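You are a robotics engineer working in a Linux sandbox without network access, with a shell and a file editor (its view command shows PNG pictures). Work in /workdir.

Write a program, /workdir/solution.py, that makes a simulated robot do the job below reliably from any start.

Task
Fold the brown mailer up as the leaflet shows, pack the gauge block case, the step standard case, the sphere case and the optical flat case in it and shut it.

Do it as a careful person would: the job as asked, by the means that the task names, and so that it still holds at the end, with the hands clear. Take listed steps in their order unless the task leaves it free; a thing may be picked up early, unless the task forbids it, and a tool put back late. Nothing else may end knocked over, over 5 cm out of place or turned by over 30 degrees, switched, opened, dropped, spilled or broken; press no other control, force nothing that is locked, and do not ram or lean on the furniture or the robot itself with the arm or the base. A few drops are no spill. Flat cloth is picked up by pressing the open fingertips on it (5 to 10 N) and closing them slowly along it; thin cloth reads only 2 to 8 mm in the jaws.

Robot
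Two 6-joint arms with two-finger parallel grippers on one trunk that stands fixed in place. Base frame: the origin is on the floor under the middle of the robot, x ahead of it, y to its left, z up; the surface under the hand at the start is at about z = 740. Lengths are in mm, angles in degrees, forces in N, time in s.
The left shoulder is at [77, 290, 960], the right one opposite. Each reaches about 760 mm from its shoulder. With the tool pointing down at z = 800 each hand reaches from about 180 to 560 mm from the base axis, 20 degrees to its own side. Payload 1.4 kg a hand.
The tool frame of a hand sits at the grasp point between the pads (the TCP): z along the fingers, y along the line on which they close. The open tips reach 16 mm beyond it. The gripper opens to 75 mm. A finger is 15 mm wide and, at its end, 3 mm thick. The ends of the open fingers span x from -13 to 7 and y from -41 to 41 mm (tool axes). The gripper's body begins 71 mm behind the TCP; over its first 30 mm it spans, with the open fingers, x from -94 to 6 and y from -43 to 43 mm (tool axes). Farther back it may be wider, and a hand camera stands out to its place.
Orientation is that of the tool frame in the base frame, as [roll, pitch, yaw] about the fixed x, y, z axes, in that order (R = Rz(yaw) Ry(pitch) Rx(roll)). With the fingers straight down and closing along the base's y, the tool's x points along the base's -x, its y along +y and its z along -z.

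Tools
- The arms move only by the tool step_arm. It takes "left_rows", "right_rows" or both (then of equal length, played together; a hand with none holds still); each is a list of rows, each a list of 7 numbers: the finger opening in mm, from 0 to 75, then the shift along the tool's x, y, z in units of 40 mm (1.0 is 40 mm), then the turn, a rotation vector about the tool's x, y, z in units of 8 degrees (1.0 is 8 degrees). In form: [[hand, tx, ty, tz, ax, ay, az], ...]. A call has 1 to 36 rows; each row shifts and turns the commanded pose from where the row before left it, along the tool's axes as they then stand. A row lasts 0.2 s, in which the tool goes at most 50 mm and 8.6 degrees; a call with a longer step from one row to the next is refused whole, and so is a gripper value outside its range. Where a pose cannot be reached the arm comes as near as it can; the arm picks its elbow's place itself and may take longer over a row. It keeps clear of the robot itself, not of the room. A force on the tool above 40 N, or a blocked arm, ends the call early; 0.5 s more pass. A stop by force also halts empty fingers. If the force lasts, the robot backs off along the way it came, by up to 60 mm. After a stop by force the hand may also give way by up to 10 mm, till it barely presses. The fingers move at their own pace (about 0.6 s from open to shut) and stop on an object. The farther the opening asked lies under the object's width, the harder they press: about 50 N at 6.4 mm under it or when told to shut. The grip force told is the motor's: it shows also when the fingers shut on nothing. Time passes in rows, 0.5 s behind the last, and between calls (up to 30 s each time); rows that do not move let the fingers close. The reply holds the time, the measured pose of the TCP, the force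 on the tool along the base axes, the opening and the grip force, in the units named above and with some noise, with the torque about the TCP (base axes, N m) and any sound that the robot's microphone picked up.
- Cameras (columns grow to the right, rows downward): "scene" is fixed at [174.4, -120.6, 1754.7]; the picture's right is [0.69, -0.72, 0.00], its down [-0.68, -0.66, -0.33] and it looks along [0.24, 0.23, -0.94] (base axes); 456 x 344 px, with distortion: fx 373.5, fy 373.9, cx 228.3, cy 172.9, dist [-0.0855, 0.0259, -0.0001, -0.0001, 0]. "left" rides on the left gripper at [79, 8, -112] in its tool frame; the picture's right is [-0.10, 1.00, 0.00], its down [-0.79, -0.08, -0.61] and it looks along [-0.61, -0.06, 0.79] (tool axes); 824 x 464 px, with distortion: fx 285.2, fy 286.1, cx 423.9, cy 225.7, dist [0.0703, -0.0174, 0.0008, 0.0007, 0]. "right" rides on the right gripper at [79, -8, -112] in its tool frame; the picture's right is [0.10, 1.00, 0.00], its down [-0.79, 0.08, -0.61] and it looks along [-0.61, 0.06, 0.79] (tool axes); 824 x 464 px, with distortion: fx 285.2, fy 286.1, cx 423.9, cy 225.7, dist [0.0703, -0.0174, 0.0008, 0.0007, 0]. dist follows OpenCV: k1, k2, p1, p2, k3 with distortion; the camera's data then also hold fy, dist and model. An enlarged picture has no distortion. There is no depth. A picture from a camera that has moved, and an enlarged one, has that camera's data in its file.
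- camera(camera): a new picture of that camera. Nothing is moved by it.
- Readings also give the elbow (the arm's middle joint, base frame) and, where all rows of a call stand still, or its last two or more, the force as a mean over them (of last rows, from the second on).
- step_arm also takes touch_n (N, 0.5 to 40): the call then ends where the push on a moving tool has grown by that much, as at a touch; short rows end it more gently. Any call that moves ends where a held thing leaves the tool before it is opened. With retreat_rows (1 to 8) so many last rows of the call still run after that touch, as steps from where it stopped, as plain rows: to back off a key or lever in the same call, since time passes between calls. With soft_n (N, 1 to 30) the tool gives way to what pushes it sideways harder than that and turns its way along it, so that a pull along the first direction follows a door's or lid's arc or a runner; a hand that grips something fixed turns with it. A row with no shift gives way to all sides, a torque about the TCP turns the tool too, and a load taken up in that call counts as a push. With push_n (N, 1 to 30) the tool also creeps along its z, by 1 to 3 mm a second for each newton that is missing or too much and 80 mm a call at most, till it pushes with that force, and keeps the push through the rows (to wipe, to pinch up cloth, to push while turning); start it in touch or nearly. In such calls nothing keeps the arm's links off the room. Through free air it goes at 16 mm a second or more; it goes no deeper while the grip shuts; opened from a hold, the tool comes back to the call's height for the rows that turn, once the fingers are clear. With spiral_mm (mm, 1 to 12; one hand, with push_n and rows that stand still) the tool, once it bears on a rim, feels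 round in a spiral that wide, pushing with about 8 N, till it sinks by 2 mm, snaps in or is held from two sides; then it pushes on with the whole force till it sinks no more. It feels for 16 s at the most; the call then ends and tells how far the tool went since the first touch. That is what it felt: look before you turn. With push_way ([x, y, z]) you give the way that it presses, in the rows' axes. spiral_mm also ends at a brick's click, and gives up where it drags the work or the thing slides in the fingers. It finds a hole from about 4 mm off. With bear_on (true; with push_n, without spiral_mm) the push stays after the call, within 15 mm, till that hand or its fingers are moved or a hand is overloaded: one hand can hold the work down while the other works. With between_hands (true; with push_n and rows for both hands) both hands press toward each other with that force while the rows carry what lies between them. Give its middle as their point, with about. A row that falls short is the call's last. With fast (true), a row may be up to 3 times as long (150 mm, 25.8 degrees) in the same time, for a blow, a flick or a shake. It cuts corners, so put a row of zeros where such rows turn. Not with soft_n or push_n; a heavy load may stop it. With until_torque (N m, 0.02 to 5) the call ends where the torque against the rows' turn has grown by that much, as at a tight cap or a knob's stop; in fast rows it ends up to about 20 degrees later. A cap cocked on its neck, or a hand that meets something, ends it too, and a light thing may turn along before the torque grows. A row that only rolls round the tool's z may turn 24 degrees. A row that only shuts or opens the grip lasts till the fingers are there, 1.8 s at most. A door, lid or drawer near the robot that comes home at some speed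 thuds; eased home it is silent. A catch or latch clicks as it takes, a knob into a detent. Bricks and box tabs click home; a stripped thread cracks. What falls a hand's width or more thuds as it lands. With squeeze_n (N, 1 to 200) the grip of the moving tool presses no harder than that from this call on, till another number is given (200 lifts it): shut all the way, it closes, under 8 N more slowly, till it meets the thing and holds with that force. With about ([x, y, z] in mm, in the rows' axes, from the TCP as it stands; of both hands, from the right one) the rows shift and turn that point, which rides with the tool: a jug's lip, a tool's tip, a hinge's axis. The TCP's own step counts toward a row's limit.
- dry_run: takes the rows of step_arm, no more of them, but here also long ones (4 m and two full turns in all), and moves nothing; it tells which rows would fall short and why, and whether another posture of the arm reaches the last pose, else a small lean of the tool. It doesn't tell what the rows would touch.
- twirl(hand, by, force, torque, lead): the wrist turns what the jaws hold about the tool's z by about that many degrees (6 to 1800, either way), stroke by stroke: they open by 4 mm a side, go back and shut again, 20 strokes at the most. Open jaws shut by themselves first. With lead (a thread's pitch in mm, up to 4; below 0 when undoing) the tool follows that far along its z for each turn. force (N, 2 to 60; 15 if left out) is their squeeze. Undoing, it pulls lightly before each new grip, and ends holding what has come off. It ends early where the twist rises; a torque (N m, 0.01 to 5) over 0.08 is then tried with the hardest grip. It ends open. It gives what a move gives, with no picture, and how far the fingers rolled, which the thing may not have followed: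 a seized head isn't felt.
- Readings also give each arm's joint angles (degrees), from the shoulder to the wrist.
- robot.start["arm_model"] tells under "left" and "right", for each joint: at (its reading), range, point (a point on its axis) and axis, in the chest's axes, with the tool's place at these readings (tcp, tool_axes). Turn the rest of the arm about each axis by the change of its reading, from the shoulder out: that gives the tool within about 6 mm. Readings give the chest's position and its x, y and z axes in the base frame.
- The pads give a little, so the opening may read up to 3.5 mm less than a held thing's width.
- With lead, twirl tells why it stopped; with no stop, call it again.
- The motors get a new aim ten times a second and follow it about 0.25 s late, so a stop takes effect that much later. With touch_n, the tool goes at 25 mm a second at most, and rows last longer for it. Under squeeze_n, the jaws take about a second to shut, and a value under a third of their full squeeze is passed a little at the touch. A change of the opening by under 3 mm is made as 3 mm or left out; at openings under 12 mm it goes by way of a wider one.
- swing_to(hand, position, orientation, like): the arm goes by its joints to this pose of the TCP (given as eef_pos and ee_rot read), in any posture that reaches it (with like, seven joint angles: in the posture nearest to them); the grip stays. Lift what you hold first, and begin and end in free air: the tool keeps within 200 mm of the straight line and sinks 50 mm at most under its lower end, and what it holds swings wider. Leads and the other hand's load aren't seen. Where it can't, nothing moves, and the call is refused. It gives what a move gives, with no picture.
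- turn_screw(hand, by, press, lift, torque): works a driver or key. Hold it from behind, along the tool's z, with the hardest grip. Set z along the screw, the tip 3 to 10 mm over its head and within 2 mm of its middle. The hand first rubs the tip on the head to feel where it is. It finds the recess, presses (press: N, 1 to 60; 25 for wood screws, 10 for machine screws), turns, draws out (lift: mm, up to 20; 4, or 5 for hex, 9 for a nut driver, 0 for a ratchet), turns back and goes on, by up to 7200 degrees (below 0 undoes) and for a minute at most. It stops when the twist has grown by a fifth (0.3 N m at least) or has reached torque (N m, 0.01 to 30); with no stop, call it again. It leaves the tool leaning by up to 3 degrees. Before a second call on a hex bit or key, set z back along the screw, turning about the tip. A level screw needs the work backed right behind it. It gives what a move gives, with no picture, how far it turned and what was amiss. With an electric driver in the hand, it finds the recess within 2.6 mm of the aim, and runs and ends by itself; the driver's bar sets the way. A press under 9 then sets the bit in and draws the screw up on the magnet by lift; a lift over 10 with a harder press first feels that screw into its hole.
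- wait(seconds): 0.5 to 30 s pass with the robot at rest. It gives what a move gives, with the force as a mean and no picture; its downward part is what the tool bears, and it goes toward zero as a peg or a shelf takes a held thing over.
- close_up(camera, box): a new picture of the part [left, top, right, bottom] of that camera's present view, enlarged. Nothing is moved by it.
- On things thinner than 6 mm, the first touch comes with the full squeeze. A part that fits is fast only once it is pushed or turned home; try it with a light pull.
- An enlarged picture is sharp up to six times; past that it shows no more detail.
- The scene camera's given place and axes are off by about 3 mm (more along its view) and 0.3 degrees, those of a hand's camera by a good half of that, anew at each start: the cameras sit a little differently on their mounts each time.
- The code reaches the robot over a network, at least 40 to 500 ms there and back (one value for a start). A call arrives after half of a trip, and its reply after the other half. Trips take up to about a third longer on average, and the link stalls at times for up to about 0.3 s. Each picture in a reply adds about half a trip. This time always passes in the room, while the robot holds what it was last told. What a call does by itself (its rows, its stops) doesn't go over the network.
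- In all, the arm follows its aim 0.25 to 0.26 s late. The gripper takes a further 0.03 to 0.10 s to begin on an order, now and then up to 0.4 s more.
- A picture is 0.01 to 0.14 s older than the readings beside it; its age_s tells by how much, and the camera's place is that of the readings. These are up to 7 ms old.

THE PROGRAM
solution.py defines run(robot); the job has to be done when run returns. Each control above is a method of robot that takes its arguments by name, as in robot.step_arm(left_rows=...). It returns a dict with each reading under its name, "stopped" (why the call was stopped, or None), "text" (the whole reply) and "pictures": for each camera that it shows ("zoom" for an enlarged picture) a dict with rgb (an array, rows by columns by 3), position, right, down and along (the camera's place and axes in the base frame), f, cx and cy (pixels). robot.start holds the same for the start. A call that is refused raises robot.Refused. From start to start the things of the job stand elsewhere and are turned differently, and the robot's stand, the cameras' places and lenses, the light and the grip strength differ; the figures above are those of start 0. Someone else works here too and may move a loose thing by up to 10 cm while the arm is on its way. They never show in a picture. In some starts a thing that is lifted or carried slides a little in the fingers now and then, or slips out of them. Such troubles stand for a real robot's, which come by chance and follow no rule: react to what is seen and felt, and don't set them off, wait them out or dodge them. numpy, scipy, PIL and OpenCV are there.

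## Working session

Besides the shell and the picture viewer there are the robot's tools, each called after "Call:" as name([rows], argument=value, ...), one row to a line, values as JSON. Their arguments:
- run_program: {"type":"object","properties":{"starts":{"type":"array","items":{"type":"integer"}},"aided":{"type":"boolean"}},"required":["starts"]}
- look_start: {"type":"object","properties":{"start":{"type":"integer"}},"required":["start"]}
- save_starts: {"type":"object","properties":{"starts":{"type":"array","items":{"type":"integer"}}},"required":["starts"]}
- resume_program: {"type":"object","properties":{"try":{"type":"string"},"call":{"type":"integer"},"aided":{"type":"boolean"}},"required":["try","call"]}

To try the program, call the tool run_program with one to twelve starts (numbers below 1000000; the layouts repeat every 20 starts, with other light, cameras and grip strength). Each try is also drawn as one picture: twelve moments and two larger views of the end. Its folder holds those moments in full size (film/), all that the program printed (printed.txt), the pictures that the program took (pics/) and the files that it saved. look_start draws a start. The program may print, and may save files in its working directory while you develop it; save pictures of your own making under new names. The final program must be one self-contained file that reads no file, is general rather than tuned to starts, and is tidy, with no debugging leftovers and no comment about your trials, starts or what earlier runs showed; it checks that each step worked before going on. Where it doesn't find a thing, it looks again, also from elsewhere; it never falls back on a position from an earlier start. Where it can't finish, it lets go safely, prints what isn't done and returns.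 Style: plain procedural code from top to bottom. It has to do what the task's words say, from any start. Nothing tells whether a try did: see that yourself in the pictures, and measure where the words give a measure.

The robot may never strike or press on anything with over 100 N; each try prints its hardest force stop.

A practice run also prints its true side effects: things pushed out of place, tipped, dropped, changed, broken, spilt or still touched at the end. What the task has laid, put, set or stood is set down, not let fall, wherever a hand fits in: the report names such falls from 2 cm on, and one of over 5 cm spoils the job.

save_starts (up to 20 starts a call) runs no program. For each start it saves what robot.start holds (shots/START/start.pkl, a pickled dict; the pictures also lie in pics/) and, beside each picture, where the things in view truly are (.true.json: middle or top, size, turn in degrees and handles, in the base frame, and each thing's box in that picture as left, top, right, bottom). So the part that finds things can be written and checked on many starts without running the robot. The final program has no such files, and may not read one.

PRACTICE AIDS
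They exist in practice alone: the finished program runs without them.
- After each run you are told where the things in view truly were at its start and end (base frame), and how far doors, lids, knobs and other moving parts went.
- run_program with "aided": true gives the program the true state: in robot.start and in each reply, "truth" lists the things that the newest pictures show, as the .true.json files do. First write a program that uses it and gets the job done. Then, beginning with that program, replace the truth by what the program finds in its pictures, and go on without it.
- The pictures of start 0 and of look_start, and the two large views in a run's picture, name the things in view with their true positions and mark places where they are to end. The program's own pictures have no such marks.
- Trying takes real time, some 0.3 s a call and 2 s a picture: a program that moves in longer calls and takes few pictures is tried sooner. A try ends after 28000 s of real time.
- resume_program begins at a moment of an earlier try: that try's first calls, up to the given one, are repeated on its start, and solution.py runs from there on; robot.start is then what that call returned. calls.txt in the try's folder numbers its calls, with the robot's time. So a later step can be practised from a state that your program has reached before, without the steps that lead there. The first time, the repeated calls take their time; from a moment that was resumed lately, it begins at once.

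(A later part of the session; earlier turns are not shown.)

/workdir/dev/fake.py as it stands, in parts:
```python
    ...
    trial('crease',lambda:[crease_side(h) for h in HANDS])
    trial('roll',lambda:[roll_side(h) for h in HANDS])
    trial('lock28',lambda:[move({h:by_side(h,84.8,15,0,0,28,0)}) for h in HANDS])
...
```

```bash
cd /workdir; for s in 1 2 3 9 14 18; do echo "--- $s"; grep -E 'roll_side|=====\s[678]|HEARD|catch_side.*o2\.|crease_top.*o25' runs/075_start$s/log.txt | sed -E 's/ [LR](ba|fr)ear=[0-9]+//g; s/roll_side/rs/' | cut -c1-130; done
```

```text
--- 1
===== 6 the right side wall call 418
#452 catch_side r(-21,-174,47) e(1,-3,-2) F(2,1,-0) o2.2 Rout=23 Rtop=10
#463 crease_top r(-18,-133,116) e(0,2,1) F(-1,-1,0) o25.2 Rinn=2 Rtop=60
#464 rs r(-20,-88,78) e(-2,2,0) F(0,1,-0) o55.3 Rout=60 Rtop=78
#465 rs r(-19,-110,43) e(-1,6,3) F(0,1,-0) o50.2 Rinn=4 Rout=68 Rtop=82
#466 rs r(-19,-96,47) e(-1,4,1) F(-2,2,-1) o42.3 Rout=85 Rtop=68
#467 rs r(-19,-90,47) e(-1,-1,1) F(1,4,-3) o35.3 Rinn=2 Rout=91 Rtop=65
#468 rs r(-18,-90,41) e(-0,-0,4) F(1,5,-5) o30.8 Rinn=12 Rtop=80
#469 rs r(-15,-91,33) e(3,-1,5) F(3,6,-10) o27.2 Rinn=62 Rtop=76
#470 rs r(-15,-91,15) e(3,-1,-1) F(1,5,-6) o24.5 Rinn=88 Rtop=74
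HEARD 481 click, click
===== 7 the left side wall call 488
#504 catch_side l(-20,181,44) e(2,10,-6) F(2,-2,-2) o2.3 Linn=20 Lout=13 Ltop=9
#516 crease_top l(-18,134,115) e(0,-1,0) F(-1,1,-1) o25.2 Linn=7
#517 rs l(-19,88,79) e(-1,-2,1) F(0,-0,-0) o55.3 Linn=10 Lout=49 Ltop=82
#518 rs l(-18,123,44) e(-0,7,4) F(5,-11,-11) o50.2 Lout=50
#519 rs l(-19,88,58) e(-1,-12,12) F(2,-1,-4) o42.1 Linn=7 Lout=90 Ltop=63
#520 rs l(-18,87,59) e(-0,-3,13) F(4,-9,-9) o35.1 
#521 rs l(-17,87,58) e(1,-3,21) F(9,-13,-19) o30.8
#522 rs l(-16,87,58) e(2,-3,30) F(10,-12,-26) o27.7 Ltop=65
#523 rs l(-17,87,57) e(1,-3,41) F(10,-6,-27) o25.0 Linn=10 Ltop=87
#533 rs l(-22,88,78) e(-4,-2,-0) F(1,-1,-1) o55.3 Lout=65 Ltop=67
#534 rs l(-21,111,41) e(-3,-5,1) F(-2,-0,1) o50.0 Lout=75 Ltop=71
#535 rs l(-21,96,46) e(-3,-4,-0) F(-0,-1,-0) o42.1 Linn=8 Lout=81
#536 rs l(-20,88,45) e(-2,-2,-1) F(0,-2,-2) o35.3 Lout=90 Ltop=66
#537 rs l(-19,88,40) e(-1,-2,3) F(1,-1,-3) o31.3 Linn=10 Ltop=86
#538 rs l(-17,88,30) e(1,-2,2) F(-1,-1,-3) o28.3 Linn=42 Lout=89 Ltop=98
#539 rs l(-12,73,18) e(0,0,0) F(-1,1,1) o18.9 M(419,-17,2,-3) Linn=91 Ltop=77
#540 rs r(-17,-30,2) e(-3,3,-1) F(-2,3,-19) o0.0 M(420,-15,1,-3) Linn=74 Ltop=87
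#541 rs l(-19,85,12) e(-1,-5,-4) F(-1,-2,-1) o25.2 Linn=71 Ltop=91
HEARD 546 click, click
===== 8 packing the step standard case call 555
--- 2
===== 6 the right side wall call 418
#450 catch_side r(-21,-181,43) e(1,-9,-7) F(2,2,-0) o2.4 M(417,-23,1,0) Rinn=14 Rtop=17
#464 crease_top r(-17,-135,116) e(1,-0,1) F(1,-0,1) o25.3 Rinn=2 Rtop=61
#465 rs r(-19,-88,79) e(-1,2,1) F(-1,1,-1) o55.2 Rinn=5 Rout=55 Rtop=80
#466 rs r(-19,-112,43) e(-1,4,3) F(-1,1,-0) o50.2 Rout=63 Rtop=84
#467 rs r(-19,-96,47) e(-1,4,1) F(1,2,-0) o42.2 Rout=82 Rtop=70
#468 rs r(-20,-89,47) e(-2,1,1) F(1,3,-1) o35.2 M(419,-24,1,0) Rinn=3 Rout=91 Rtop=64
#469 rs r(-18,-89,43) e(-0,1,6) F(2,2,-5) o31.5 Rinn=15 Rtop=73
#470 rs r(-16,-89,34) e(2,0,6) F(1,4,-9) o26.4 Rinn=58 Rtop=78
#471 rs r(-15,-90,17) e(3,-0,1) F(1,2,-3) o23.8 Rinn=86 Rtop=76
HEARD 482 click, click
===== 7 the left side wall call 489
#510 catch_side l(-20,177,46) e(2,5,-3) F(1,-2,-1) o2.2 back=88 M(419,-28,1,-1) Linn=1 Lout=18 Ltop=21
#522 crease_top l(-18,134,116) e(-0,-1,1) F(1,-1,2) o25.3 Linn=2 Ltop=60
#523 rs l(-18,88,79) e(-0,-2,1) F(0,-2,-0) o55.2 Linn=4 Lout=57 Ltop=80
#524 rs l(-17,110,44) e(1,-6,4) F(0,-2,-1) o50.2 Lout=64 Ltop=84
#525 rs l(-18,96,48) e(0,-4,2) F(2,-2,-0) o42.2 Lout=83 Ltop=70
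#526 rs l(-17,89,48) e(1,-1,2) F(1,-4,-1) o35.4 Linn=2 Lout=90 Ltop=66
#527 rs l(-16,88,40) e(2,-1,3) F(1,-4,-2) o30.8 Linn=6 Ltop=93
#528 rs l(-9,78,44) e(0,0,0) F(0,-1,0) o26.4 M(422,-27,1,-2) Linn=31 Ltop=99
#529 rs r(-16,-31,0) e(-2,0,-3) F(-2,0,-19) o0.0 
#530 rs l(-13,89,35) e(5,-1,7) F(2,-6,-8) o26.4 Linn=35
#531 rs l(-7,80,33) e(0,0,0) F(0,-0,1) o23.3 M(424,-26,2,-2) Linn=54
#532 rs r(-15,-30,0) e(-1,1,-3) F(-4,-1,-17) o0.0 
#533 rs l(-12,89,23) e(6,-0,7) F(1,-6,-7) o23.5 Linn=59
HEARD 538 click, click
===== 8 packing the step standard case call 547
--- 3
===== 6 the right side wall call 450
#481 catch_side r(-19,-180,42) e(3,-9,-7) F(2,3,0) o2.3 M(404,-1,1,1) Rinn=23 Rout=10 Rtop=9
#494 crease_top r(-17,-135,115) e(1,0,0) F(-0,-0,1) o25.3 back=80 Rinn=4 Rtop=59
#495 rs r(-20,-90,77) e(-2,-0,-1) F(0,1,-1) o55.2 Rinn=8 Rout=53 Rtop=78
#496 rs r(-20,-113,42) e(-2,3,2) F(0,1,-0) o50.1 Rout=62 Rtop=81
#497 rs r(-20,-99,46) e(-2,1,0) F(0,2,0) o42.3 Rout=77 Rtop=72
#498 rs r(-20,-89,47) e(-2,1,1) F(2,2,-1) o35.2 Rinn=5 Rout=90 Rtop=64
#499 rs r(-19,-87,43) e(-1,3,6) F(0,3,-4) o31.5 Rinn=16 Rout=91 Rtop=71
#500 rs r(-17,-87,32) e(1,3,4) F(-0,2,-6) o27.8 Rinn=59 Rtop=78
#501 rs r(-17,-88,16) e(1,2,-0) F(-0,3,-2) o24.2 back=82 Rinn=85 Rtop=76
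HEARD 512 click, click
===== 7 the left side wall call 519
#536 catch_side l(-22,176,45) e(-0,4,-4) F(2,-3,-1) o2.3 M(405,-3,1,1) Linn=2 Lout=16
#547 crease_top l(-19,134,115) e(-1,-1,0) F(1,1,1) o25.3 Ltop=64
#548 rs l(-20,87,79) e(-2,-3,1) F(2,-1,-1) o55.2 Lout=54 Ltop=82
#549 rs l(-19,111,42) e(-1,-5,2) F(0,-2,-1) o50.1 Linn=4 Lout=62 Ltop=86
#550 rs l(-20,97,46) e(-2,-3,0) F(-0,-1,-0) o42.3 Lout=79 Ltop=74
#551 rs l(-20,88,45) e(-2,-2,-1) F(1,-4,-2) o35.4 Lout=90 Ltop=70
#552 rs l(-19,88,38) e(-1,-2,1) F(1,-2,-2) o30.6 Ltop=95
#553 rs l(-17,88,32) e(1,-2,4) F(0,-2,-5) o28.1 Linn=33 Ltop=100
#554 rs l(-17,88,19) e(1,-2,3) F(2,-5,-6) o24.8 Linn=59
HEARD 559 click, click
===== 8 packing the step standard case call 566
--- 9
===== 6 the right side wall call 407
#437 catch_side r(-22,-174,47) e(0,-3,-3) F(1,0,-1) o2.3 M(410,-13,1,0) Rinn=8 Rout=21 Rtop=10
#449 crease_top r(-17,-134,115) e(1,1,-0) F(-0,-0,1) o25.1 Rinn=2 Rtop=62
#450 rs r(-20,-88,79) e(-2,2,1) F(-0,-0,-1) o55.1 Rinn=3 Rout=55 Rtop=81
#451 rs r(-20,-112,42) e(-2,4,2) F(0,2,-1) o50.2 Rout=64 Rtop=86
#452 rs r(-19,-97,46) e(-1,3,0) F(0,2,-0) o42.2 Rout=82 Rtop=72
#453 rs r(-19,-89,48) e(-1,0,2) F(1,3,-3) o35.3 Rout=91 Rtop=65
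#454 rs r(-19,-89,42) e(-1,1,5) F(2,3,-4) o31.5 Rinn=12 Rtop=76
#455 rs r(-16,-89,32) e(2,0,4) F(1,3,-5) o28.1 Rinn=54 Rtop=81
#456 rs r(-16,-91,16) e(2,-1,0) F(0,2,-4) o24.3 Rinn=81
HEARD 467 click, click
===== 7 the left side wall call 474
#494 catch_side l(-20,178,44) e(2,6,-6) F(0,-2,-1) o2.3 M(412,-16,1,0) Linn=11 Lout=13 Ltop=17
#508 crease_top l(-16,134,116) e(2,-1,1) F(-2,1,1) o25.1 Linn=2 Ltop=60
#509 rs l(-19,88,79) e(-1,-2,1) F(1,-1,-1) o55.1 Linn=4 Lout=55 Ltop=78
#510 rs l(-18,110,44) e(0,-6,4) F(1,-1,-0) o50.2 Lout=62 Ltop=82
#511 rs l(-18,96,47) e(-0,-4,1) F(1,-2,-0) o42.2 Lout=79 Ltop=71
#512 rs l(-18,87,48) e(-0,-3,2) F(2,-2,-2) o35.3 Linn=2 Lout=90 Ltop=64
#513 rs l(-17,86,42) e(1,-3,5) F(-1,-1,-1) o31.5 Linn=4 Ltop=83
#514 rs l(-15,87,34) e(3,-2,6) F(4,-5,-8) o26.2 Linn=33 Ltop=100
#515 rs l(-9,77,27) e(0,0,0) F(0,1,0) o23.2 M(414,-15,2,-1) Linn=57
#516 rs r(-15,-31,0) e(-3,1,-3) F(-2,1,-17) o0.0 
#517 rs l(-14,88,20) e(4,-2,4) F(0,-4,-5) o23.6 Linn=60
HEARD 522 click, click
===== 8 packing the step standard case call 531
--- 14
===== 6 the right side wall call 428
#459 catch_side r(-21,-180,45) e(1,-8,-5) F(1,2,-0) o2.4 M(419,-11,1,0) Rinn=20 Rout=13 Rtop=9
#473 crease_top r(-19,-134,115) e(-1,1,-0) F(0,-0,1) o25.2 Rtop=62
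#474 rs r(-21,-90,78) e(-3,0,0) F(0,1,0) o55.2 Rinn=6 Rout=53 Rtop=81
#475 rs r(-20,-113,42) e(-2,3,2) F(1,1,-0) o50.4 Rinn=8 Rout=60 Rtop=86
#476 rs r(-20,-99,45) e(-2,1,-1) F(1,1,-0) o42.5 Rinn=7 Rout=76 Rtop=78
#477 rs r(-20,-88,47) e(-2,2,1) F(1,3,-2) o35.5 Rinn=4 Rout=90 Rtop=68
#478 rs r(-15,-77,51) e(0,0,0) F(0,1,-2) o29.3 M(423,-10,1,1) Rinn=24 Rtop=81
#479 rs l(-7,31,6) e(0,0,0) F(1,-2,-3) o0.0 Rinn=23
#480 rs r(-18,-85,41) e(0,5,4) F(-0,1,-3) o32.2 M(424,-6,1,1) Rinn=15 Rtop=84
#481 rs r(-13,-74,37) e(5,16,9) F(-1,-0,-3) o29.3 back=83 M(428,4,1,1) Rinn=39 Rtop=87
#482 rs r(-18,-77,12) e(-0,13,-4) F(-0,1,-1) o23.5 M(426,2,1,0) front=84 Rinn=73 Rout=89 Rtop=90
HEARD 487 click, click
===== 7 the left side wall call 496
#514 catch_side l(-20,178,46) e(2,7,-3) F(3,-2,-0) o2.4 M(425,-16,1,-1) Linn=2 Lout=15 Ltop=24
#526 crease_top l(-17,134,117) e(1,-1,2) F(-2,2,-0) o25.2 Linn=2 Ltop=60
#527 rs l(-18,88,78) e(-0,-2,0) F(-1,-2,0) o55.2 Linn=4 Lout=58 Ltop=80
#528 rs l(-17,110,44) e(1,-6,4) F(0,-1,-1) o50.2 Lout=67 Ltop=83
#529 rs l(-17,97,48) e(1,-3,2) F(0,-1,-1) o42.2 Lout=80 Ltop=74
#530 rs l(-17,89,49) e(1,-1,3) F(1,-4,-2) o35.5 Lout=90 Ltop=67
#531 rs l(-16,89,40) e(2,-1,3) F(0,-2,-2) o31.2 Linn=5 Ltop=94
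#532 rs l(-14,88,35) e(4,-1,7) F(-1,-3,-6) o27.6 Linn=31 Ltop=100
#533 rs l(-7,78,28) e(0,0,0) F(-1,0,-0) o25.0 M(428,-15,2,-2) Linn=55
#534 rs r(-14,-29,4) e(0,4,1) F(0,2,-20) o0.0 
#535 rs l(-13,88,19) e(5,-2,3) F(1,-6,-5) o25.2 Linn=59
HEARD 540 click, click
===== 8 packing the step standard case call 549
--- 18
===== 6 the right side wall call 438
#470 catch_side r(-21,-178,44) e(1,-7,-6) F(1,2,0) o2.4 M(412,-12,1,-1) Rinn=18 Rout=15 Rtop=8
#484 crease_top r(-17,-134,115) e(1,1,-0) F(0,0,1) o25.2 Rinn=3 Rtop=60
#485 rs r(-19,-90,78) e(-1,0,-0) F(2,1,-1) o55.3 Rinn=7 Rout=54 Rtop=80
#486 rs r(-19,-112,41) e(-1,4,1) F(1,1,-2) o50.0 Rout=64 Rtop=85
#487 rs r(-19,-98,45) e(-1,2,-1) F(1,2,0) o42.3 Rout=80 Rtop=75
#488 rs r(-19,-89,47) e(-1,0,1) F(3,3,-2) o35.3 Rinn=5 Rout=91 Rtop=68
#489 rs r(-17,-89,41) e(1,0,4) F(1,5,-7) o28.7 Rinn=28 Rtop=74
#490 rs r(-15,-88,35) e(3,2,7) F(1,3,-6) o28.0 Rinn=59 Rtop=76
#491 rs r(-9,-79,35) e(0,0,0) F(-1,-0,-0) o23.8 M(416,-13,2,0) Rinn=76 Rout=90
#492 rs l(-14,28,2) e(0,-4,-1) F(-2,-3,-18) o0.0 Rinn=74 Rtop=78
#493 rs r(-15,-89,17) e(3,1,1) F(-1,3,-3) o23.8 Rinn=84
HEARD 504 click, click
===== 7 the left side wall call 513
#532 catch_side l(-16,175,52) e(0,0,0) F(-1,0,2) o2.4 M(415,-18,5,-1 t2) Linn=2
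#544 crease_top l(-18,134,117) e(-0,-1,2) F(-0,0,0) o25.2 M(412,-21,1,-1) Linn=2 Ltop=59
#545 rs l(-21,87,79) e(-3,-3,1) F(0,-1,-0) o54.9 M(419,-66,1,4) Lout=24 Ltop=66
#546 rs l(-20,110,43) e(-2,-6,3) F(0,-0,-1) o50.0 M(421,-80,1,5)
#547 rs l(-22,93,48) e(-4,-7,2) F(1,-1,-1) o42.0 M(421,-92,1,7)
#548 rs l(-23,83,49) e(-5,-6,3) F(0,-1,0) o35.0 M(422,-99,1,7) Lout=22
#549 rs l(-28,86,32) e(-10,-4,-5) F(1,0,1) o31.1 M(422,-101,1,8) Lout=19 Ltop=59
#550 rs l(-34,87,19) e(-16,-3,-9) F(1,-0,-0) o28.0 
#551 rs l(-29,81,9) e(-11,-9,-7) F(1,-1,-1) o25.2 Linn=4 Lout=21 Ltop=79
#573 rs l(-20,88,77) e(-2,-2,-1) F(0,-1,-1) o54.6 Linn=4 Lout=50 Ltop=86
#574 rs l(-19,113,42) e(-1,-3,2) F(0,-2,-1) o49.7 Lout=58 Ltop=90
#575 rs l(-20,99,45) e(-2,-1,-1) F(0,-2,-0) o42.0 Lout=75 Ltop=82
#576 rs l(-19,87,47) e(-1,-3,1) F(1,-2,-2) o35.0 Linn=2 Lout=90 Ltop=68
#577 rs l(-18,87,40) e(-0,-3,3) F(2,-4,-8) o31.1 Linn=4 Ltop=91
#578 rs l(-17,86,34) e(1,-3,6) F(0,-3,-6) o26.2 Linn=32 Ltop=100
#579 rs l(-17,86,18) e(1,-4,2) F(1,-5,-7) o24.5 Linn=60
HEARD 584 click, click
===== 8 packing the step standard case call 591
```

```bash
cd /workdir; sed -n '/===== 13/,$p' runs/075_start2/log.txt | sed -E 's/ (ga|op|sp|st)\([^)]*\)//g; s/ [LR](ba|fr)ear=[0-9~]+(\[[0-9]+\])?//g; s/; the commanded.*//' | cut -c1-200 | head -90
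```

```text
===== 13 the tuck flap call 719
#720 grip_wall l(-22,84,47) e(5,-1,5) F(-2,-0,-0) o36.1 
#721 grip_wall grip l 8.8 
#722 grip_wall l(-22,82,47) e(5,-3,5) F(0,-1,-13) o8.8 
#723 crease_tuck r(-38,-199,132) e(2,1,2) F(1,-1,0) o49.7 
#724 crease_tuck r(63,-30,201) e(0,0,1) F(-3,0,-1) o49.7
#725 crease_tuck grip r 2.0 lid=-3
#726 crease_tuck r(37,-33,167) e(-0,1,-2) F(1,0,-6) o2.0 lid=-5 tuck=85
#727 crease_tuck r(38,-35,167) e(2,-1,1) F(1,0,-6) o13.4 lid=-2 tuck=83
#728 crease_tuck r(39,-33,167) e(3,1,7) F(1,1,-5) o20.9 
#729 crease_tuck r(39,-34,164) e(3,0,4) F(0,1,-6) o20.9 tuck=90
#730 crease_tuck r(39,-33,164) e(2,1,5) F(0,0,-6) o20.9 
#731 crease_tuck r(39,-34,164) e(2,0,9) F(2,1,-8) o26.6 tuck=92
#732 crease_tuck r(39,-34,163) e(2,-0,9) F(1,1,-9) o26.6 
#733 crease_tuck r(39,-34,163) e(2,0,9) F(2,2,-10) o26.6 lid=-4
STOPPED 734 stopped in row 2 (right hand): the arm was blocked
#734 crease_tuck r(37,-29,164) e(0,0,0) F(-0,0,-1) o29.7 M(423,-26,2,-2) lid=-0 tuck=64
STOPPED 735 stopped in row 7 (right hand): the arm was blocked
#735 crease_tuck r(37,-28,166) e(0,0,0) F(1,1,-1) o29.7 tuck=60
STOPPED 736 stopped in row 7 (right hand): the arm was blocked
#736 crease_tuck r(37,-27,167) e(0,0,0) F(0,1,-0) o29.7 
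#738 crease_tuck r(45,-33,170) e(0,1,-15) F(-1,-2,1) o29.7 tuck=58
#739 crease_tuck grip r 39.8 tuck=54
#740 crease_tuck r(15,-75,188) e(0,1,-15) F(-1,-1,1) o39.8 
#741 let_go_wall l(-18,85,50) e(0,1,-0) F(1,0,-0) o8.8 
#742 let_go_wall grip l 35.6 
#743 lift l(-15,83,153) e(3,-2,4) F(-0,-0,1) o35.6 tuck=47
#744 survey l(-35,214,207) e(2,0,2) F(0,1,1) o0.0 r(-23,-231,194) e(-0,0,-10) F(1,-0,0) o0.0 
#748 FIT (416.4,-7.5,-1.4) true(422,-26,-1) dis 0.001 lid=-6~1 tuck=133~3[47] Rwin=96~1[92] Lwin=99~1[94] back=93~0 front=90~0 0.4s
===== 14 shutting the lid call 748
#749 hold_rim r(-20,-96,61) e(0,1,1) F(-0,-0,0) o0.0 
#750 hold_rim r(-21,-84,61) e(-1,0,-1) F(1,0,-4) o0.0 
#751 hold_rim r(-21,-84,61) e(-1,-0,-1) F(-0,-1,-17) o0.0 
#752 lower_lid l(50,-10,186) e(-1,13,33) F(-2,-7,-10) o52.1 M(428,-32,34,-5 t22) lid=-6 Rinn=85 Rtop=95 Rwin=98 tuck=84
#753 lower_lid l(27,-9,188) e(-5,11,44) F(4,-9,-14) o52.6 M(430,-32,34,-6 t22) Lwin=96
#754 lower_lid l(28,-10,187) e(-3,10,44) F(3,-9,-18) o52.6
#755 lower_lid l(29,-10,187) e(-2,10,44) F(3,-10,-18) o52.6 M(432,-32,34,-7 t22) lid=-5
#756 lower_lid grip l 74.8 M(439,-32,31,-11 t20) Lwin=102
#757 lower_lid l(40,31,185) e(-3,2,-7) F(3,-1,2) o74.6 Lwin=94
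#758 lift l(37,28,225) e(-6,-1,-6) F(-3,1,0) o74.6 r(-21,-83,102) e(-1,1,0) F(1,-0,0) o0.0 M(441,-27,2,-12) lid=-1 Rwin=91 tuck=54
#759 survey l(-46,189,204) e(0,-1,-0) F(-2,1,0) o0.0 r(-30,-217,204) e(-0,0,-1) F(1,0,-0) o0.0 
#761 FIT (436.8,-11.1,-11.9) true(441,-27,-12) dis 0.003 lid=-5~1 tuck=134~3[54] Rwin=96~1[91] Lwin=100~1[94] back=92~0 front=89~0 0.7s
#762 grip_wall r(-28,-86,42) e(-1,-1,-0) F(-1,-0,0) o36.1 
#763 grip_wall grip r 8.8 
#764 grip_wall r(-28,-84,41) e(-1,1,-1) F(-0,1,-11) o8.8 
#765 shove r(-38,-83,42) e(1,0,-0) F(0,-1,-0) o8.8 M(415,-17,2,0)
#766 let_go_wall r(-26,-85,42) e(1,0,-0) F(-1,-1,-0) o8.8 
#767 let_go_wall grip r 35.9 
#768 lift r(-27,-84,142) e(0,1,-0) F(-1,-1,1) o35.9 
#769 survey l(-41,192,203) e(0,0,-1) F(1,-0,1) o0.0 r(-36,-217,203) e(-1,-1,-1) F(1,0,1) o0.0 
#771 FIT (408.8,0.1,-0.2) true(415,-17,0) dis 0.007 lid=-6~1 tuck=137~3[54] Rwin=97~1[91] Lwin=100~1[94] back=93~0 front=90~0 0.2s
#772 hold_rim r(-20,-83,68) e(0,1,-0) F(-0,0,-0) o0.0 
#773 hold_rim r(-22,-83,60) e(-2,1,-2) F(1,2,-4) o0.0 
#774 hold_rim r(-22,-84,60) e(-2,0,-2) F(-0,-1,-17) o0.0 
#775 lower_lid l(24,-4,192) e(-2,16,38) F(-2,-8,-11) o52.8 M(420,-23,35,-3 t23) Rwin=96 tuck=77
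#776 lower_lid l(26,-6,191) e(-7,14,49) F(2,-11,-19) o53.0 M(422,-23,35,-4 t23) Lwin=96
#777 lower_lid l(27,-6,190) e(-6,14,49) F(5,-12,-19) o53.0
#778 lower_lid l(28,-7,190) e(-5,13,49) F(5,-12,-20) o53.0 M(424,-23,35,-5 t23)
#779 lower_lid grip l 75.0 lid=1
#780 lower_lid l(43,27,190) e(-2,-3,0) F(0,-0,1) o75.0 M(425,-21,29,-5 t19) Lwin=93 Rwin=91 tuck=70
#781 lift l(58,24,232) e(13,-5,2) F(-0,1,1) o75.0 r(-20,-84,102) e(0,0,1) F(0,1,1) o0.0 M(431,-24,1,-11) tuck=49
#782 survey l(-42,191,204) e(0,0,-0) F(-1,1,-0) o0.0 r(-34,-216,203) e(-0,0,-1) F(-0,-1,-0) o0.0 
#784 FIT (426.6,-9.0,-11.1) true(431,-24,-11) dis 0.002 lid=-4~1 tuck=50~0[49] Rwin=96~1[91] Lwin=100~1[93] back=93~0 front=90~0 0.6s
#785 grip_wall r(-28,-86,41) e(-1,-1,-1) F(-1,-0,-0) o36.1 
#786 grip_wall grip r 8.8 M(431,-26,2,-10)
#787 grip_wall r(-28,-85,41) e(-1,-0,-1) F(-0,0,-11) o8.8 
#788 shove r(-29,-85,41) e(1,-2,-1) F(-0,-1,0) o8.8 M(413,-19,1,0)
#789 let_go_wall r(-27,-87,41) e(0,-2,-1) F(0,-0,-0) o8.8 back=90
#790 let_go_wall grip r 35.9 
#791 lift r(-28,-86,142) e(-1,-1,-0) F(0,1,0) o35.9 
#792 survey l(-41,191,205) e(1,-0,0) F(-1,1,0) o0.0 r(-36,-216,204) e(-2,0,-0) F(0,0,0) o0.0 
#794 FIT (406.8,-2.0,0.1) true(413,-19,0) dis 0.004 lid=-5~1 tuck=48~0[49] Rwin=98~1[91] Lwin=100~1[93] back=94~0 front=90~0 0.3s
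#795 hold_rim r(-21,-83,67) e(-1,1,-1) F(0,-1,-0) o0.0 
#797 hold_rim r(-20,-85,60) e(0,-1,-1) F(-0,0,-1) o0.0 
#798 hold_rim r(-21,-85,60) e(-1,-1,-2) F(-0,-1,-16) o0.0 
#799 lower_lid l(46,-20,196) e(-1,-0,1) F(-2,0,-1) o52.4 
#800 lower_lid l(37,-18,183) e(3,2,-5) F(-1,1,-0) o52.4 tuck=51
#801 lower_lid l(34,-19,184) e(-0,1,-4) F(1,-0,0) o52.4 
#802 lower_lid l(33,-20,185) e(-1,-0,-2) F(-0,0,1) o52.4 
#803 lower_lid l(34,-23,169) e(10,-3,1) F(0,-0,-1) o52.4 lid=8 tuck=56
#804 lower_lid l(26,-20,167) e(1,-0,-0) F(3,-2,-2) o52.4 lid=12
#805 lower_lid l(23,-22,164) e(1,-2,4) F(0,-1,-2) o52.4 lid=14
#806 lower_lid l(23,-22,164) e(1,-2,4) F(-0,-1,-4) o52.4 
#807 lower_lid l(23,-21,164) e(0,-1,3) F(2,-2,-4) o52.4 
#808 lower_lid l(23,-18,148) e(3,2,-9) F(-4,2,-2) o36.3 lid=20 tuck=53
#809 lower_lid l(23,-17,148) e(3,3,-9) F(1,-1,1) o36.3 
#810 lower_lid l(22,-17,149) e(3,3,-8) F(-2,-0,1) o36.3 
#811 lower_lid l(14,-17,145) e(3,3,-4) F(-2,0,1) o36.3 lid=25
#812 lower_lid l(13,-18,145) e(2,2,-4) F(-3,-1,-1) o36.3 
#813 lower_lid l(13,-18,145) e(2,2,-4) F(-2,-1,0) o36.3 
```

```bash
cd /workdir; for s in 1 14 3 18; do echo "--- $s"; sed -n '/===== 13/,/===== 14/p' runs/075_start$s/log.txt | grep -E 'crease_tuck|FIT|STOP|NOTE' | sed -E 's/ (ga|op|sp|st)\([^)]*\)//g; s/ [LR](ba|fr)ear=[0-9~]+(\[[0-9]+\])?//g; s/ [LR](out|top|inn|win)=[0-9]+~[0-9]+(\[[0-9]+\])?//g; s/; the commanded.*//; s/crease_tuck/ct/' | cut -c1-130 | head -42; done
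```

```text
--- 1
#728 ct r(-39,-199,132) e(1,1,2) F(1,1,1) o50.2 
#729 ct r(64,-32,202) e(1,-1,3) F(0,-0,-0) o50.2 
#730 ct grip r 2.0 lid=-3 tuck=2
#731 ct r(37,-36,168) e(-0,-2,-2) F(1,-1,-3) o2.0 lid=-6 tuck=86
#732 ct r(36,-36,167) e(-0,-2,1) F(2,1,-5) o13.3 lid=-2 tuck=84
#733 ct r(38,-36,167) e(2,-2,7) F(0,2,-6) o20.9 tuck=85
#734 ct r(37,-36,162) e(1,-2,2) F(1,1,-7) o20.9 tuck=96
#735 ct r(37,-35,152) e(-1,-1,-2) F(0,2,-5) o26.3 tuck=118
#736 ct r(39,-35,147) e(-0,-1,-3) F(2,2,-5) o30.8 tuck=132
#738 ct r(42,-36,180) e(-3,-2,-6) F(0,1,1) o30.2 M(412,-3,1,-1) lid=-5 Rwin=91 tuck=48
#739 ct grip r 40.1 tuck=45
#740 ct r(15,-76,208) e(1,0,5) F(-1,-2,1) o40.1 tuck=60
#746 FIT (411.8,-3.2,-1.1) true(412,-3,-1) dis 0.000 lid=-6~1 tuck=60~0[61] back=93~0 front=90~0 0.6s
--- 14
#774 ct r(-39,-201,133) e(1,-1,3) F(1,-0,-1) o49.9 
#775 ct r(65,-31,204) e(3,-0,5) F(-2,-0,-1) o49.9 
#776 ct grip r 2.2 lid=-4 tuck=2
#777 ct r(36,-34,168) e(-1,0,-2) F(1,2,-5) o1.9 lid=-6 tuck=87
#778 ct r(37,-35,167) e(1,-1,0) F(1,0,-4) o13.4 lid=-3
#779 ct r(39,-35,165) e(2,-1,5) F(1,1,-4) o21.1 tuck=90
#780 ct r(38,-36,160) e(2,-2,-0) F(2,1,-5) o20.9 tuck=102
#781 ct r(39,-35,154) e(2,-1,-1) F(1,1,-5) o26.4 tuck=118
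#782 ct r(39,-34,148) e(-0,0,-2) F(1,1,-4) o30.7 tuck=128
#784 ct r(46,-34,187) e(1,-0,2) F(0,-1,0) o30.2 lid=-1 tuck=76
#785 ct grip r 40.3 
#786 ct r(16,-75,205) e(1,2,2) F(-2,-1,1) o40.3 
#792 FIT (413.2,-5.2,0.3) true(419,-12,0) dis 0.002 lid=-5~1 tuck=65~0[66] back=93~0 front=90~0 0.6s
--- 3
#757 ct r(-39,-199,131) e(1,1,1) F(2,-1,0) o49.7 
#758 ct r(62,-30,199) e(-0,0,-0) F(-3,-1,-1) o49.7 
#759 ct grip r 2.1 lid=-3
#760 ct r(36,-33,168) e(-1,1,-1) F(2,1,-5) o2.1 tuck=84
#761 ct r(36,-33,168) e(-0,1,1) F(2,2,-6) o13.6 lid=-1 tuck=81
#762 ct r(38,-34,168) e(2,-0,8) F(2,1,-6) o20.9 
#763 ct r(38,-33,166) e(1,1,6) F(1,1,-6) o20.9 tuck=86
#764 ct r(38,-34,164) e(2,0,4) F(1,1,-8) o21.2 tuck=91
#765 ct r(38,-33,153) e(0,1,-2) F(-0,0,-6) o26.7 tuck=123
#766 ct r(19,-49,83) e(-20,-15,-67) F(-1,-0,-0) o29.7 Rwin=91
#767 ct r(40,-34,142) e(1,-0,-8) F(1,-0,-0) o29.7 tuck=71
#768 ct r(41,-34,143) e(2,-0,-7) F(-0,-0,-0) o29.7 
#770 ct r(43,-34,179) e(-2,-0,-7) F(1,1,1) o29.4 lid=-4 tuck=45
#771 ct grip r 39.3 tuck=41
#772 ct r(15,-72,205) e(0,4,2) F(-1,-1,2) o39.6 tuck=53
#778 FIT (412.0,-1.8,-0.8) true(403,0,-1) dis 0.001 lid=-6~1 tuck=50~0[54] back=93~0 front=90~0 0.4s
#782 ct r(-27,-209,128) e(1,1,-0) F(0,-0,-0) o49.9 
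#783 ct r(47,-31,199) e(0,3,2) F(-1,0,-1) o49.9 
#784 ct grip r 2.1 lid=-4 tuck=53
#785 ct r(38,-31,168) e(1,3,-1) F(2,-0,-3) o2.1 lid=-8 tuck=88
#786 ct r(38,-32,166) e(2,2,-0) F(0,-0,-4) o13.6 lid=-1 tuck=84
#787 ct r(38,-32,166) e(2,2,6) F(-0,-2,-5) o20.9 
#788 ct r(38,-32,166) e(2,2,6) F(-1,-1,-5) o20.9 
#789 ct r(39,-32,165) e(2,2,6) F(-1,-1,-7) o20.9 tuck=86
#790 ct r(40,-32,163) e(2,2,9) F(1,-0,-9) o26.7 tuck=90
#791 ct r(40,-32,164) e(2,2,9) F(1,0,-9) o26.9 
#792 ct r(40,-31,164) e(2,3,9) F(0,0,-9) o26.9 
#793 ct r(43,-31,161) e(4,3,11) F(-1,-0,-10) o30.6 lid=-4 tuck=97
#794 ct r(43,-31,161) e(4,3,11) F(1,-2,-10) o30.6 
#795 ct r(19,-49,82) e(-20,-15,-68) F(1,-0,-1) o29.7 Rwin=88
#797 ct r(43,-33,180) e(-2,1,-6) F(2,1,1) o29.9 tuck=46
#798 ct grip r 39.8 tuck=41
#799 ct r(18,-73,206) e(3,3,3) F(-1,-1,1) o39.8 tuck=54
#805 FIT (412.4,-3.5,-0.7) true(404,-2,-1) dis 0.001 lid=-6~1 tuck=54~0[55] back=93~0 front=90~0 0.6s
#809 ct r(-28,-207,128) e(-0,3,-0) F(0,-1,0) o49.9 
#810 ct r(43,-30,196) e(-1,4,0) F(1,1,-0) o49.9 
#811 ct grip r 2.1 lid=-4 tuck=56
#812 ct r(37,-29,168) e(-0,5,-1) F(-0,1,-4) o2.1 lid=-7 tuck=87
#813 ct r(37,-31,166) e(1,3,0) F(0,-0,-5) o13.6 lid=-1 tuck=83
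#814 ct r(37,-31,167) e(1,3,0) F(-0,-1,-4) o13.6 
#815 ct r(37,-31,166) e(1,3,-0) F(-0,-1,-5) o13.6 
#816 ct r(38,-31,166) e(2,3,6) F(-1,-2,-5) o20.9 
--- 18
#761 ct r(-39,-199,132) e(1,1,2) F(-1,0,-0) o50.0 
#762 ct r(63,-30,201) e(0,1,2) F(-2,-0,-1) o50.0 
#763 ct grip r 2.1 lid=-3
#764 ct r(39,-33,168) e(2,1,-2) F(-0,2,-6) o2.1 M(412,-8,1,1) lid=-6 tuck=87
#765 ct r(38,-34,167) e(2,-0,1) F(1,2,-4) o13.6 lid=-2 tuck=84
#766 ct r(39,-33,167) e(3,1,7) F(1,1,-6) o21.0 
#767 ct r(39,-34,162) e(2,0,2) F(1,1,-6) o21.0 tuck=98
#768 ct r(39,-34,152) e(1,-0,-2) F(2,-0,-6) o26.2 tuck=123
#769 ct r(31,-37,118) e(-8,-3,-32) F(-1,1,-1) o30.4 
#770 ct r(35,-36,125) e(-4,-2,-25) F(0,1,1) o30.4 tuck=104
#771 ct r(38,-37,133) e(-1,-3,-17) F(1,-0,1) o30.4 tuck=74
#773 ct r(44,-32,178) e(-1,2,-7) F(1,-0,1) o30.4 lid=-5 tuck=45
#774 ct grip r 40.2 tuck=41
#775 ct r(16,-73,205) e(2,3,2) F(-1,-0,-0) o40.2 tuck=54
#781 FIT (410.7,0.1,1.6) true(412,-8,1) dis 0.001 lid=-6~1 tuck=53~0[54] back=93~0 front=90~0 0.4s
#785 ct r(-27,-209,129) e(1,0,1) F(-0,1,-1) o50.0 
#786 ct r(45,-33,195) e(0,1,-1) F(1,1,-1) o50.0 
#787 ct grip r 2.1 lid=-3
#788 ct r(38,-32,167) e(1,2,-2) F(1,-2,-5) o2.1 lid=-7 tuck=87
#789 ct r(38,-32,166) e(2,2,0) F(-2,-1,-4) o13.6 lid=-1 tuck=83
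#790 ct r(40,-32,165) e(4,2,5) F(0,-1,-5) o21.0 tuck=87
#791 ct r(40,-33,165) e(4,1,5) F(-2,-1,-5) o21.0 
#792 ct r(40,-33,165) e(4,1,5) F(1,-1,-6) o21.0 
#793 ct r(41,-31,164) e(4,3,9) F(-1,-2,-7) o26.9 lid=-3 tuck=92
STOPPED 794 stopped in row 2 (right hand): the arm was blocked
#794 ct r(36,-28,160) e(0,0,0) F(1,-0,1) o26.2 M(414,-8,2,1) lid=-1 tuck=72
STOPPED 795 stopped in row 4 (right hand): the arm was blocked
#795 ct r(37,-27,161) e(0,0,0) F(-0,0,-0) o26.2
STOPPED 796 stopped in row 5 (right hand): the arm was blocked
#796 ct r(37,-26,161) e(0,0,0) F(-0,-0,0) o30.1 
STOPPED 797 stopped in row 5 (right hand): the arm was blocked
#797 ct r(37,-27,159) e(0,0,0) F(-0,0,0) o30.1 
STOPPED 798 stopped in row 5 (right hand): the arm was blocked
#798 ct r(37,-26,161) e(0,0,0) F(-0,-0,1) o30.1 
#800 ct r(45,-33,168) e(-1,1,-17) F(-0,-0,1) o30.1 
#801 ct grip r 40.2 tuck=71
#802 ct r(16,-74,190) e(1,3,-13) F(-1,-0,1) o40.2 
#810 FIT (411.6,0.9,2.2) true(413,-8,2) dis 0.000 lid=-5~1 tuck=58~0[59] back=93~0 front=90~0 0.6s
#814 ct r(-26,-209,129) e(1,1,1) F(2,0,-0) o50.0 
#815 ct r(41,-34,194) e(-1,-0,-1) F(1,-1,0) o50.0 
#816 ct grip r 2.1 
#817 ct r(37,-34,168) e(-0,-0,-2) F(0,-4,-5) o2.1 lid=-6 tuck=86
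```

```bash
cd /workdir; cat dev/replay.py; sed -n 1,75p dev/p2.py; grep -E 'FIT' runs/075_start2/log.txt | cut -c1-60 | head -12; grep CALIB runs/075_start2/log.txt
```

```text
# replay.py RUN first last "angles dict" : clearances of the planned poses
import sys; sys.path.insert(0,'/workdir/dev')
from off import *
import re
G=load(*['p%d'%i for i in range(1,8)],'geo'); globals().update(G)
def replay(run,first,last,ang,every=2,pic=None):
    d=sorted(glob.glob('/workdir/runs/%s*'%run))[0]
    cks=sorted(int(re.findall(r'ck_(\d+)',f)[0]) for f in glob.glob(d+'/ck_*.pkl'))
    vars(job).update(pickle.load(open(d+'/ck_%d.pkl'%max(c for c in cks if c<first),'rb'))[1])
    A=[a for a in pickle.load(open(d+'/aims.pkl','rb')) if first-1<=a[0]<last]
    ang={**job.angles,**ang}; ims=[]
    for k,(c,tag,left,T,grip) in enumerate(A[::every]):
        h='left' if left else 'right'
        r=examine({h:T},ang,{h:grip},tag='%d %s'%(c+1,carry(invert(job.M)@T,TIP).round()))
        if pic and k in pic: ims.append(draw(r,ang))
    if ims: cv2.imwrite('/workdir/pics/t.png',np.vstack(ims))
if __name__=='__main__':
    replay(sys.argv[1],int(sys.argv[2]),int(sys.argv[3]),eval(sys.argv[4]),int(sys.argv[5]) if len(sys.argv)>5 else 2,eval(sys.argv[6]) if len(sys.argv)>6 else None)


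# ---------------------------------------------------------------- the mailer's shape

THICK = 3.0
CARGO = np.array([(u, v, w) for u in (-45, 50) for v in (-65, 65) for w in (3, 27)])     # where the cases come to lie
LABEL = np.array([(u, v, 0) for u in (126, 202) for v in (-60, 60)])                     # white, on the lid's outer face


def both_sides(half):
    return half + [(u, -v) for u, v in half[::-1]]


def make_panels():
    """For each panel: its parent, a point of its crease, the way out from the crease and its outline in the blank."""
    panels = {
        'floor': (None, (0, 0), (1, 0), both_sides([(-54, 88.2), (54, 88.2)])),
        'front': ('floor', (-54, 0), (-1, 0),
                  both_sides([(-100.3, 0.1), (-102.3, 6.3), (-106, 9.8), (-111.1, 11.2), (-111.1, 85), (-54, 85)])),
        'back': ('floor', (54, 0), (1, 0), both_sides([(54, 85), (112.2, 85)])),
        'lid': ('back', (112, 0), (1, 0), both_sides([(112.2, 77.3), (216.7, 77.3)])),
        'tuck': ('lid', (216.5, 0), (1, 0),
                 both_sides([(216.7, 72), (246, 72), (254.4, 70.3), (261.7, 65.4), (266.3, 58.4), (268.1, 50)]))}
    ear = [(57.3, 85), (57.3, 129.9), (61.3, 134), (93.4, 134), (107.5, 109.5), (109.2, 85)]
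    paired = {
        'front ear': ('front', 85, [(-u, v) for u, v in ear]),
        'back ear': ('back', 85, ear),
        'outer': ('floor', 88.2, [(-53.8, 88.2), (-55.1, 95), (-55, 146.3), (55, 146.3), (55.1, 95), (53.8, 88.2)]),
        'top': ('outer', 146.3, [(-51, 146.3), (-50.5, 153), (50.5, 153), (51, 146.3)]),
        'inner': ('top', 153, [(-50.5, 153), (-47.7, 208), (-39, 208), (-36.6, 210.6), (-19.8, 210.6), (-17.3, 208),
                               (17.3, 208), (19.8, 210.6), (36.6, 210.6), (39, 208), (47.7, 208), (50.5, 153)]),
        'wing': ('lid', 77, [(115.1, 77.3), (115.9, 84.5), (119.5, 92.7), (125.3, 100.5), (134.4, 109.2),
                             (147.5, 118.6), (159, 125.3), (192.5, 125.3), (209.9, 77.3)])}
    for side, s in SIGN.items():
        for name, (parent, v, outline) in paired.items():
            panels[side + ' ' + name] = (parent if parent in panels else side + ' ' + parent, (0, s * v), (0, s),
                                         [(a, s * b) for a, b in outline])
    return panels


def make_rim():
    """Points along the rim of every panel but for its own crease: their places, the rim's direction and the panel's number."""
    places, ways, owners = [], [], []
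    for k, (parent, crease, out, outline) in enumerate(PANELS.values()):
        corners = np.array(outline, float)
        for a, b in zip(corners, np.roll(corners, -1, 0)):
            count = 0 if parent and ((a + b) / 2 - crease) @ out < 1 else int(np.linalg.norm(b - a) / 5)
            for s in (np.arange(count) + 0.5) / max(count, 1):
                places.append([*(a + (b - a) * s), 0])
                ways.append([*unit(b - a), 0])
                owners.append(k)
    return np.array(places), np.array(ways), np.array(owners)


def make_outline(name):
    corners = np.array(PANELS[name][3], float)
    return np.vstack([np.linspace(a, b, max(1, int(np.linalg.norm(b - a) / 15)), endpoint=False)
                      for a, b in zip(corners, np.roll(corners, -1, 0))])


PANELS = make_panels()
NAMES = list(PANELS)
RIM, RIM_WAY, RIM_OWNER = make_rim()
OUTLINES = [make_outline(name) for name in NAMES]
OUTLINE = np.vstack([np.c_[outline, np.full(len(outline), THICK / 2)] for outline in OUTLINES])
OUTLINE_OWNER = np.repeat(np.arange(len(NAMES)), [len(outline) for outline in OUTLINES])


def panel_frames(angles):
    """Where each panel's flat coordinates go, in the mailer's frame, at these crease angles."""
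    frames = {'floor': np.eye(4)}
    for name in NAMES[1:]:
        parent, crease, out, _ = PANELS[name]
        R, c = turn((out[1], -out[0], 0), angles.get(name, 0.0)), np.array([*crease, THICK / 2])
        frames[name] = frames[parent] @ pose(c - R @ c, R)
#4 FIT (456.6,116.8,7.2) true(463,101,7) dis 0.000 0.1s
#46 FIT (455.4,116.6,7.1) true(463,101,7) dis 0.003 0.2s
#96 FIT (455.3,117.0,7.2) true(463,101,7) dis 0.002 0.3s
#109 FIT (386.9,2.1,10.9) true(394,-14,11) dis 0.002 0.3s
#120 FIT (352.7,-20.4,3.2) true(360,-37,3) dis 0.001 1.0s
#167 FIT (351.7,-20.2,3.4) true(360,-37,3) dis 0.002 0.2s
#243 FIT (351.4,-20.3,3.3) true(360,-37,3) dis 0.001 0.3s
#270 FIT (348.9,-23.6,3.7) true(358,-40,3) dis 0.002 back=25
#284 FIT (345.1,-24.5,3.4) true(353,-41,3) dis 0.002 back=80
#295 FIT (422.7,-37.7,-1.5) true(432,-54,-2) dis 0.002 back=
#306 FIT (436.3,-39.9,-1.4) true(445,-57,-1) dis 0.002 back=
#332 FIT (435.2,-42.7,-1.2) true(444,-59,-1) dis 0.002 front
CALIB [0.6 0.3 0.8 0.8 1.3 0.6 0.7 0.7 0.9 1.2 0.4 1.2] e [ -0.8   0.3   0.2   1.9  -0.2   2.3  -0.    0.3  -1.3  -0.2  -0.   -0.6  -2.1 -13.   -4.4   0.1   1.5   0.8] seat [-2.2 -2.2]
CALIB [0.3 0.8 0.4 0.5 0.5 0.4 0.2] e [  0.4  -0.4  -0.1   1.7  -0.3   0.1  -1.3   0.2   1.8  -0.4  -0.2  -0.   -5.1 -12.9   2.   -0.2   0.7   0.4] seat [-1.1  2.5]
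CALIB [0.6 0.6 0.6 0.6 1.3 0.5 1.2 0.8 0.4 1.1] e [ -0.8  -0.3   0.5   2.   -0.3   2.3  -0.2   0.   -1.4  -0.2   0.   -0.6  -1.3 -13.3  -1.3   0.1   1.4   0.7] seat [-1.8 -1.9]
CALIB [1.  1.  1.2 1.1 1.3 1.  1.  1.2 2.8 0.4 1.5] e [  0.4  -0.2  -0.2   1.6  -0.3   0.1  -1.5   0.6   0.9  -0.2  -0.1  -0.1  -4.6 -14.2   0.3  -0.4   1.    0.6] seat [-1.   2.1]
```

```bash
cd /workdir; cat dev/geo.py | head -120; ls runs/075_start2/film runs/075_start2/pics | head -30
```

```text
# ================= offline geometry (dev only)
from scipy.spatial import cKDTree; import pickle
def _poly_pts(poly,h):
    poly=np.array(poly,float); pts=[np.linspace(a,b,max(1,int(np.linalg.norm(b-a)/h*1.5)),endpoint=False) for a,b in zip(poly,np.roll(poly,-1,0))]
    lo,hi=poly.min(0),poly.max(0)
    g=[(x,y) for x in np.arange(lo[0],hi[0],h) for y in np.arange(lo[1],hi[1],h) if cv2.pointPolygonTest(poly.astype(np.float32),(x,y),False)>0]
    return np.vstack(pts+([np.array(g)] if g else []))
def _box(x,y,z,h=8):
    ax=[np.linspace(a,b,max(2,int((b-a)/h)+2)) for a,b in (x,y,z)]
    G=np.stack(np.meshgrid(*ax,indexing='ij'),-1); m=np.ones(G.shape[:3],bool); m[1:-1,1:-1,1:-1]=False
    return G[m]
def _cyl(a,b,r,h=10):
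    a,b=np.array(a,float),np.array(b,float); d=unit(b-a); e=unit(np.cross(d,[.3,.5,.8])); f=np.cross(d,e)
    ph=np.linspace(0,2*np.pi,int(6.3*r/h)+2,endpoint=False); ring=np.outer(np.cos(ph),e)+np.outer(np.sin(ph),f)
    return np.vstack([p+r*ring for p in np.linspace(a,b,int(np.linalg.norm(b-a)/h)+2)]+[a+r/2*ring,b+r/2*ring])
_F=_poly_pts([(6,16),(-6,16),(-22,-8),(-52,-35),(-90,-52),(-90,-62),(6,-62)],5)
_FT=np.interp(-_F[:,1],[-16,10,35,55],[2.7,8,18,27])
_BODY=np.vstack([_box((-94,7),(-48,48),(-85,-62)),_cyl((-44,0,-85),(-44,0,-135),30),_box((-20,95),(-12,12),(-135,-118)),_box((66,98),(-22,22),(-140,-105))])
def finger_pts(op): return np.vstack([np.c_[_F[:,0],s*(op/2+t),_F[:,1]] for s in (1,-1) for t in (0*_FT,_FT)])
def hand_pts(T,op): return carry(T,np.vstack([finger_pts(op),_BODY]))
def arm_pts(hand,q):
    T,ax,pt=chain(job.arms[hand],q); z=ax[5]*np.sign(ax[5]@T[:3,2]); w=pt[5]-z*35; out=unit(pt[4]-w)
    return np.vstack([_cyl(pt[5],pt[5]-z*62,31),_cyl(w,w+out*85,31),_cyl(pt[3]-ax[3]*36,pt[3]+ax[3]*36,33),_cyl(pt[3],w+out*60,28),_cyl(pt[3],pt[2]+(pt[3]-pt[2])*.1,36,16)])
PANEL_PTS={n:_poly_pts(PANELS[n][3],5) for n in NAMES}
def card_pts(ang,M=None):
    fr=panel_frames(ang); M=job.M if M is None else M
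    return {n:carry(M@fr[n],np.c_[p,np.full(len(p),1.5)]) for n,p in PANEL_PTS.items()}
def gap(A,B): return cKDTree(A).query(B,distance_upper_bound=150)[0].min()
Q0=np.array([25.0,45,80,45,90,0])
def examine(poses,ang=None,ops={},quiet=False,tag=''):
    """poses: hand -> stop. prints joints, room, clearances."""
    res={}; clouds={}; cmd={}
    for h,stop in poses.items():
        T,F,pt=stop if isinstance(stop,tuple) else (stop,np.zeros(3),np.zeros(3))
        a=job.arms[h]; q,short=solve_true(a,T,Q0); _,ax,P=chain(a,q)
        dq=jacobian(ax,P,carry(T,pt))[:3].T@F/1000/STIFFNESS; qc=q+dq
        room=-short if short>.5 else min(min((x-a.limits[:,0]).min(),(a.limits[:,1]-x).min(),x[2]-12) for x in (q,qc))
        H=hand_pts(T,ops.get(h,0)); A=arm_pts(h,q); clouds[h]=np.vstack([H,A]); Tc=chain(a,qc)[0]
        cmd[h]=(hand_pts(Tc,ops.get(h,0)),arm_pts(h,qc))
        far=np.linalg.norm(H-carry(T,(0,0,16)),axis=1)>ops.get(h,0)/2+14
        r=dict(q=q,room=room,off=apart(Tc,T),table=clouds[h][np.r_[far,np.ones(len(A),bool)]][:,2].min()-TABLE,minx=min(clouds[h][:len(H)+400,0].min(),cmd[h][0][:,0].min()))
        if ang is not None:
            tr=cKDTree(clouds[h]); tf=cKDTree(clouds[h][np.r_[far,np.ones(len(A),bool)]])
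            r['card']={n:round(tf.query(p,distance_upper_bound=60)[0].min()-1.5) for n,p in card_pts(ang).items() if tf.query(p,distance_upper_bound=14)[0].min()<14}
        res[h]=r
    if len(poses)==2:
        res['hands']=gap(clouds['left'],clouds['right']); res['cmd']=min(gap(cmd['left'][1],np.vstack(cmd['right'])),gap(cmd['right'][1],np.vstack(cmd['left'])))
    if not quiet:
        print(tag,*['%s q%s room %.0f off %.0f/%.0f tab %.0f x %.0f %s |'%(h[0],res[h]['q'].round().astype(int).tolist(),res[h]['room'],*res[h]['off'],res[h]['table'],res[h]['minx'],res[h].get('card','')) for h in poses],*['%s %.0f'%(k,min(res[k],999)) for k in ('hands','cmd') if k in res])
    res['clouds']=clouds
    return res
def draw(res,ang,size=420,scale=0.85):
    """three views in the mailer's frame: from the front, from the left, from above"""
    Mi=invert(job.M); ims=[]
    fr=panel_frames(ang)
    for ax in (((0,-1,0),(0,0,-1),(0,0,110)),((-1,0,0),(0,0,-1),(20,0,110)),((0,-1,0),(-1,0,0),(20,0,0))):
        im=np.full((size,size,3),255,np.uint8); A=np.array(ax[:2],float); P=lambda X:((X-ax[2])@A.T*scale+size/2)
        for h,c in (('left',(230,150,150)),('right',(150,200,150))):
            if h in res['clouds']:
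                for p in P(carry(Mi,res['clouds'][h])).astype(int): cv2.circle(im,tuple(p.tolist()),1,c,-1)
        for n in NAMES:
            o=np.array(PANELS[n][3],float); cv2.polylines(im,[(P(carry(fr[n],np.c_[o,np.full(len(o),1.5)]))*8).astype(np.int32)],True,(0,60,140),1,cv2.LINE_AA,shift=3)
        ims.append(im)
    return np.hstack(ims)
def offline(x=370,y=0,yaw=0):
    st=pickle.load(open('/workdir/shots/0/start.pkl','rb')); job.arms={h:make_arm(st,h) for h in HANDS}; job.M=on_table(x,y,yaw); job.angles={}
runs/075_start2/film:
00_0s.png
01_48s.png
02_102s.png
03_166s.png
04_260s.png
05_365s.png
06_565s.png
07_739s.png
08_914s.png
09_1125s.png
10_1316s.png
11_1607s.png

runs/075_start2/pics:
000_left.json
000_left.png
000_right.json
000_right.png
000_scene.json
000_scene.png
002_left.json
002_left.png
003_right.json
003_right.png
004_scene.json
004_scene.png
006_left.json
006_left.png
009_left.json
```

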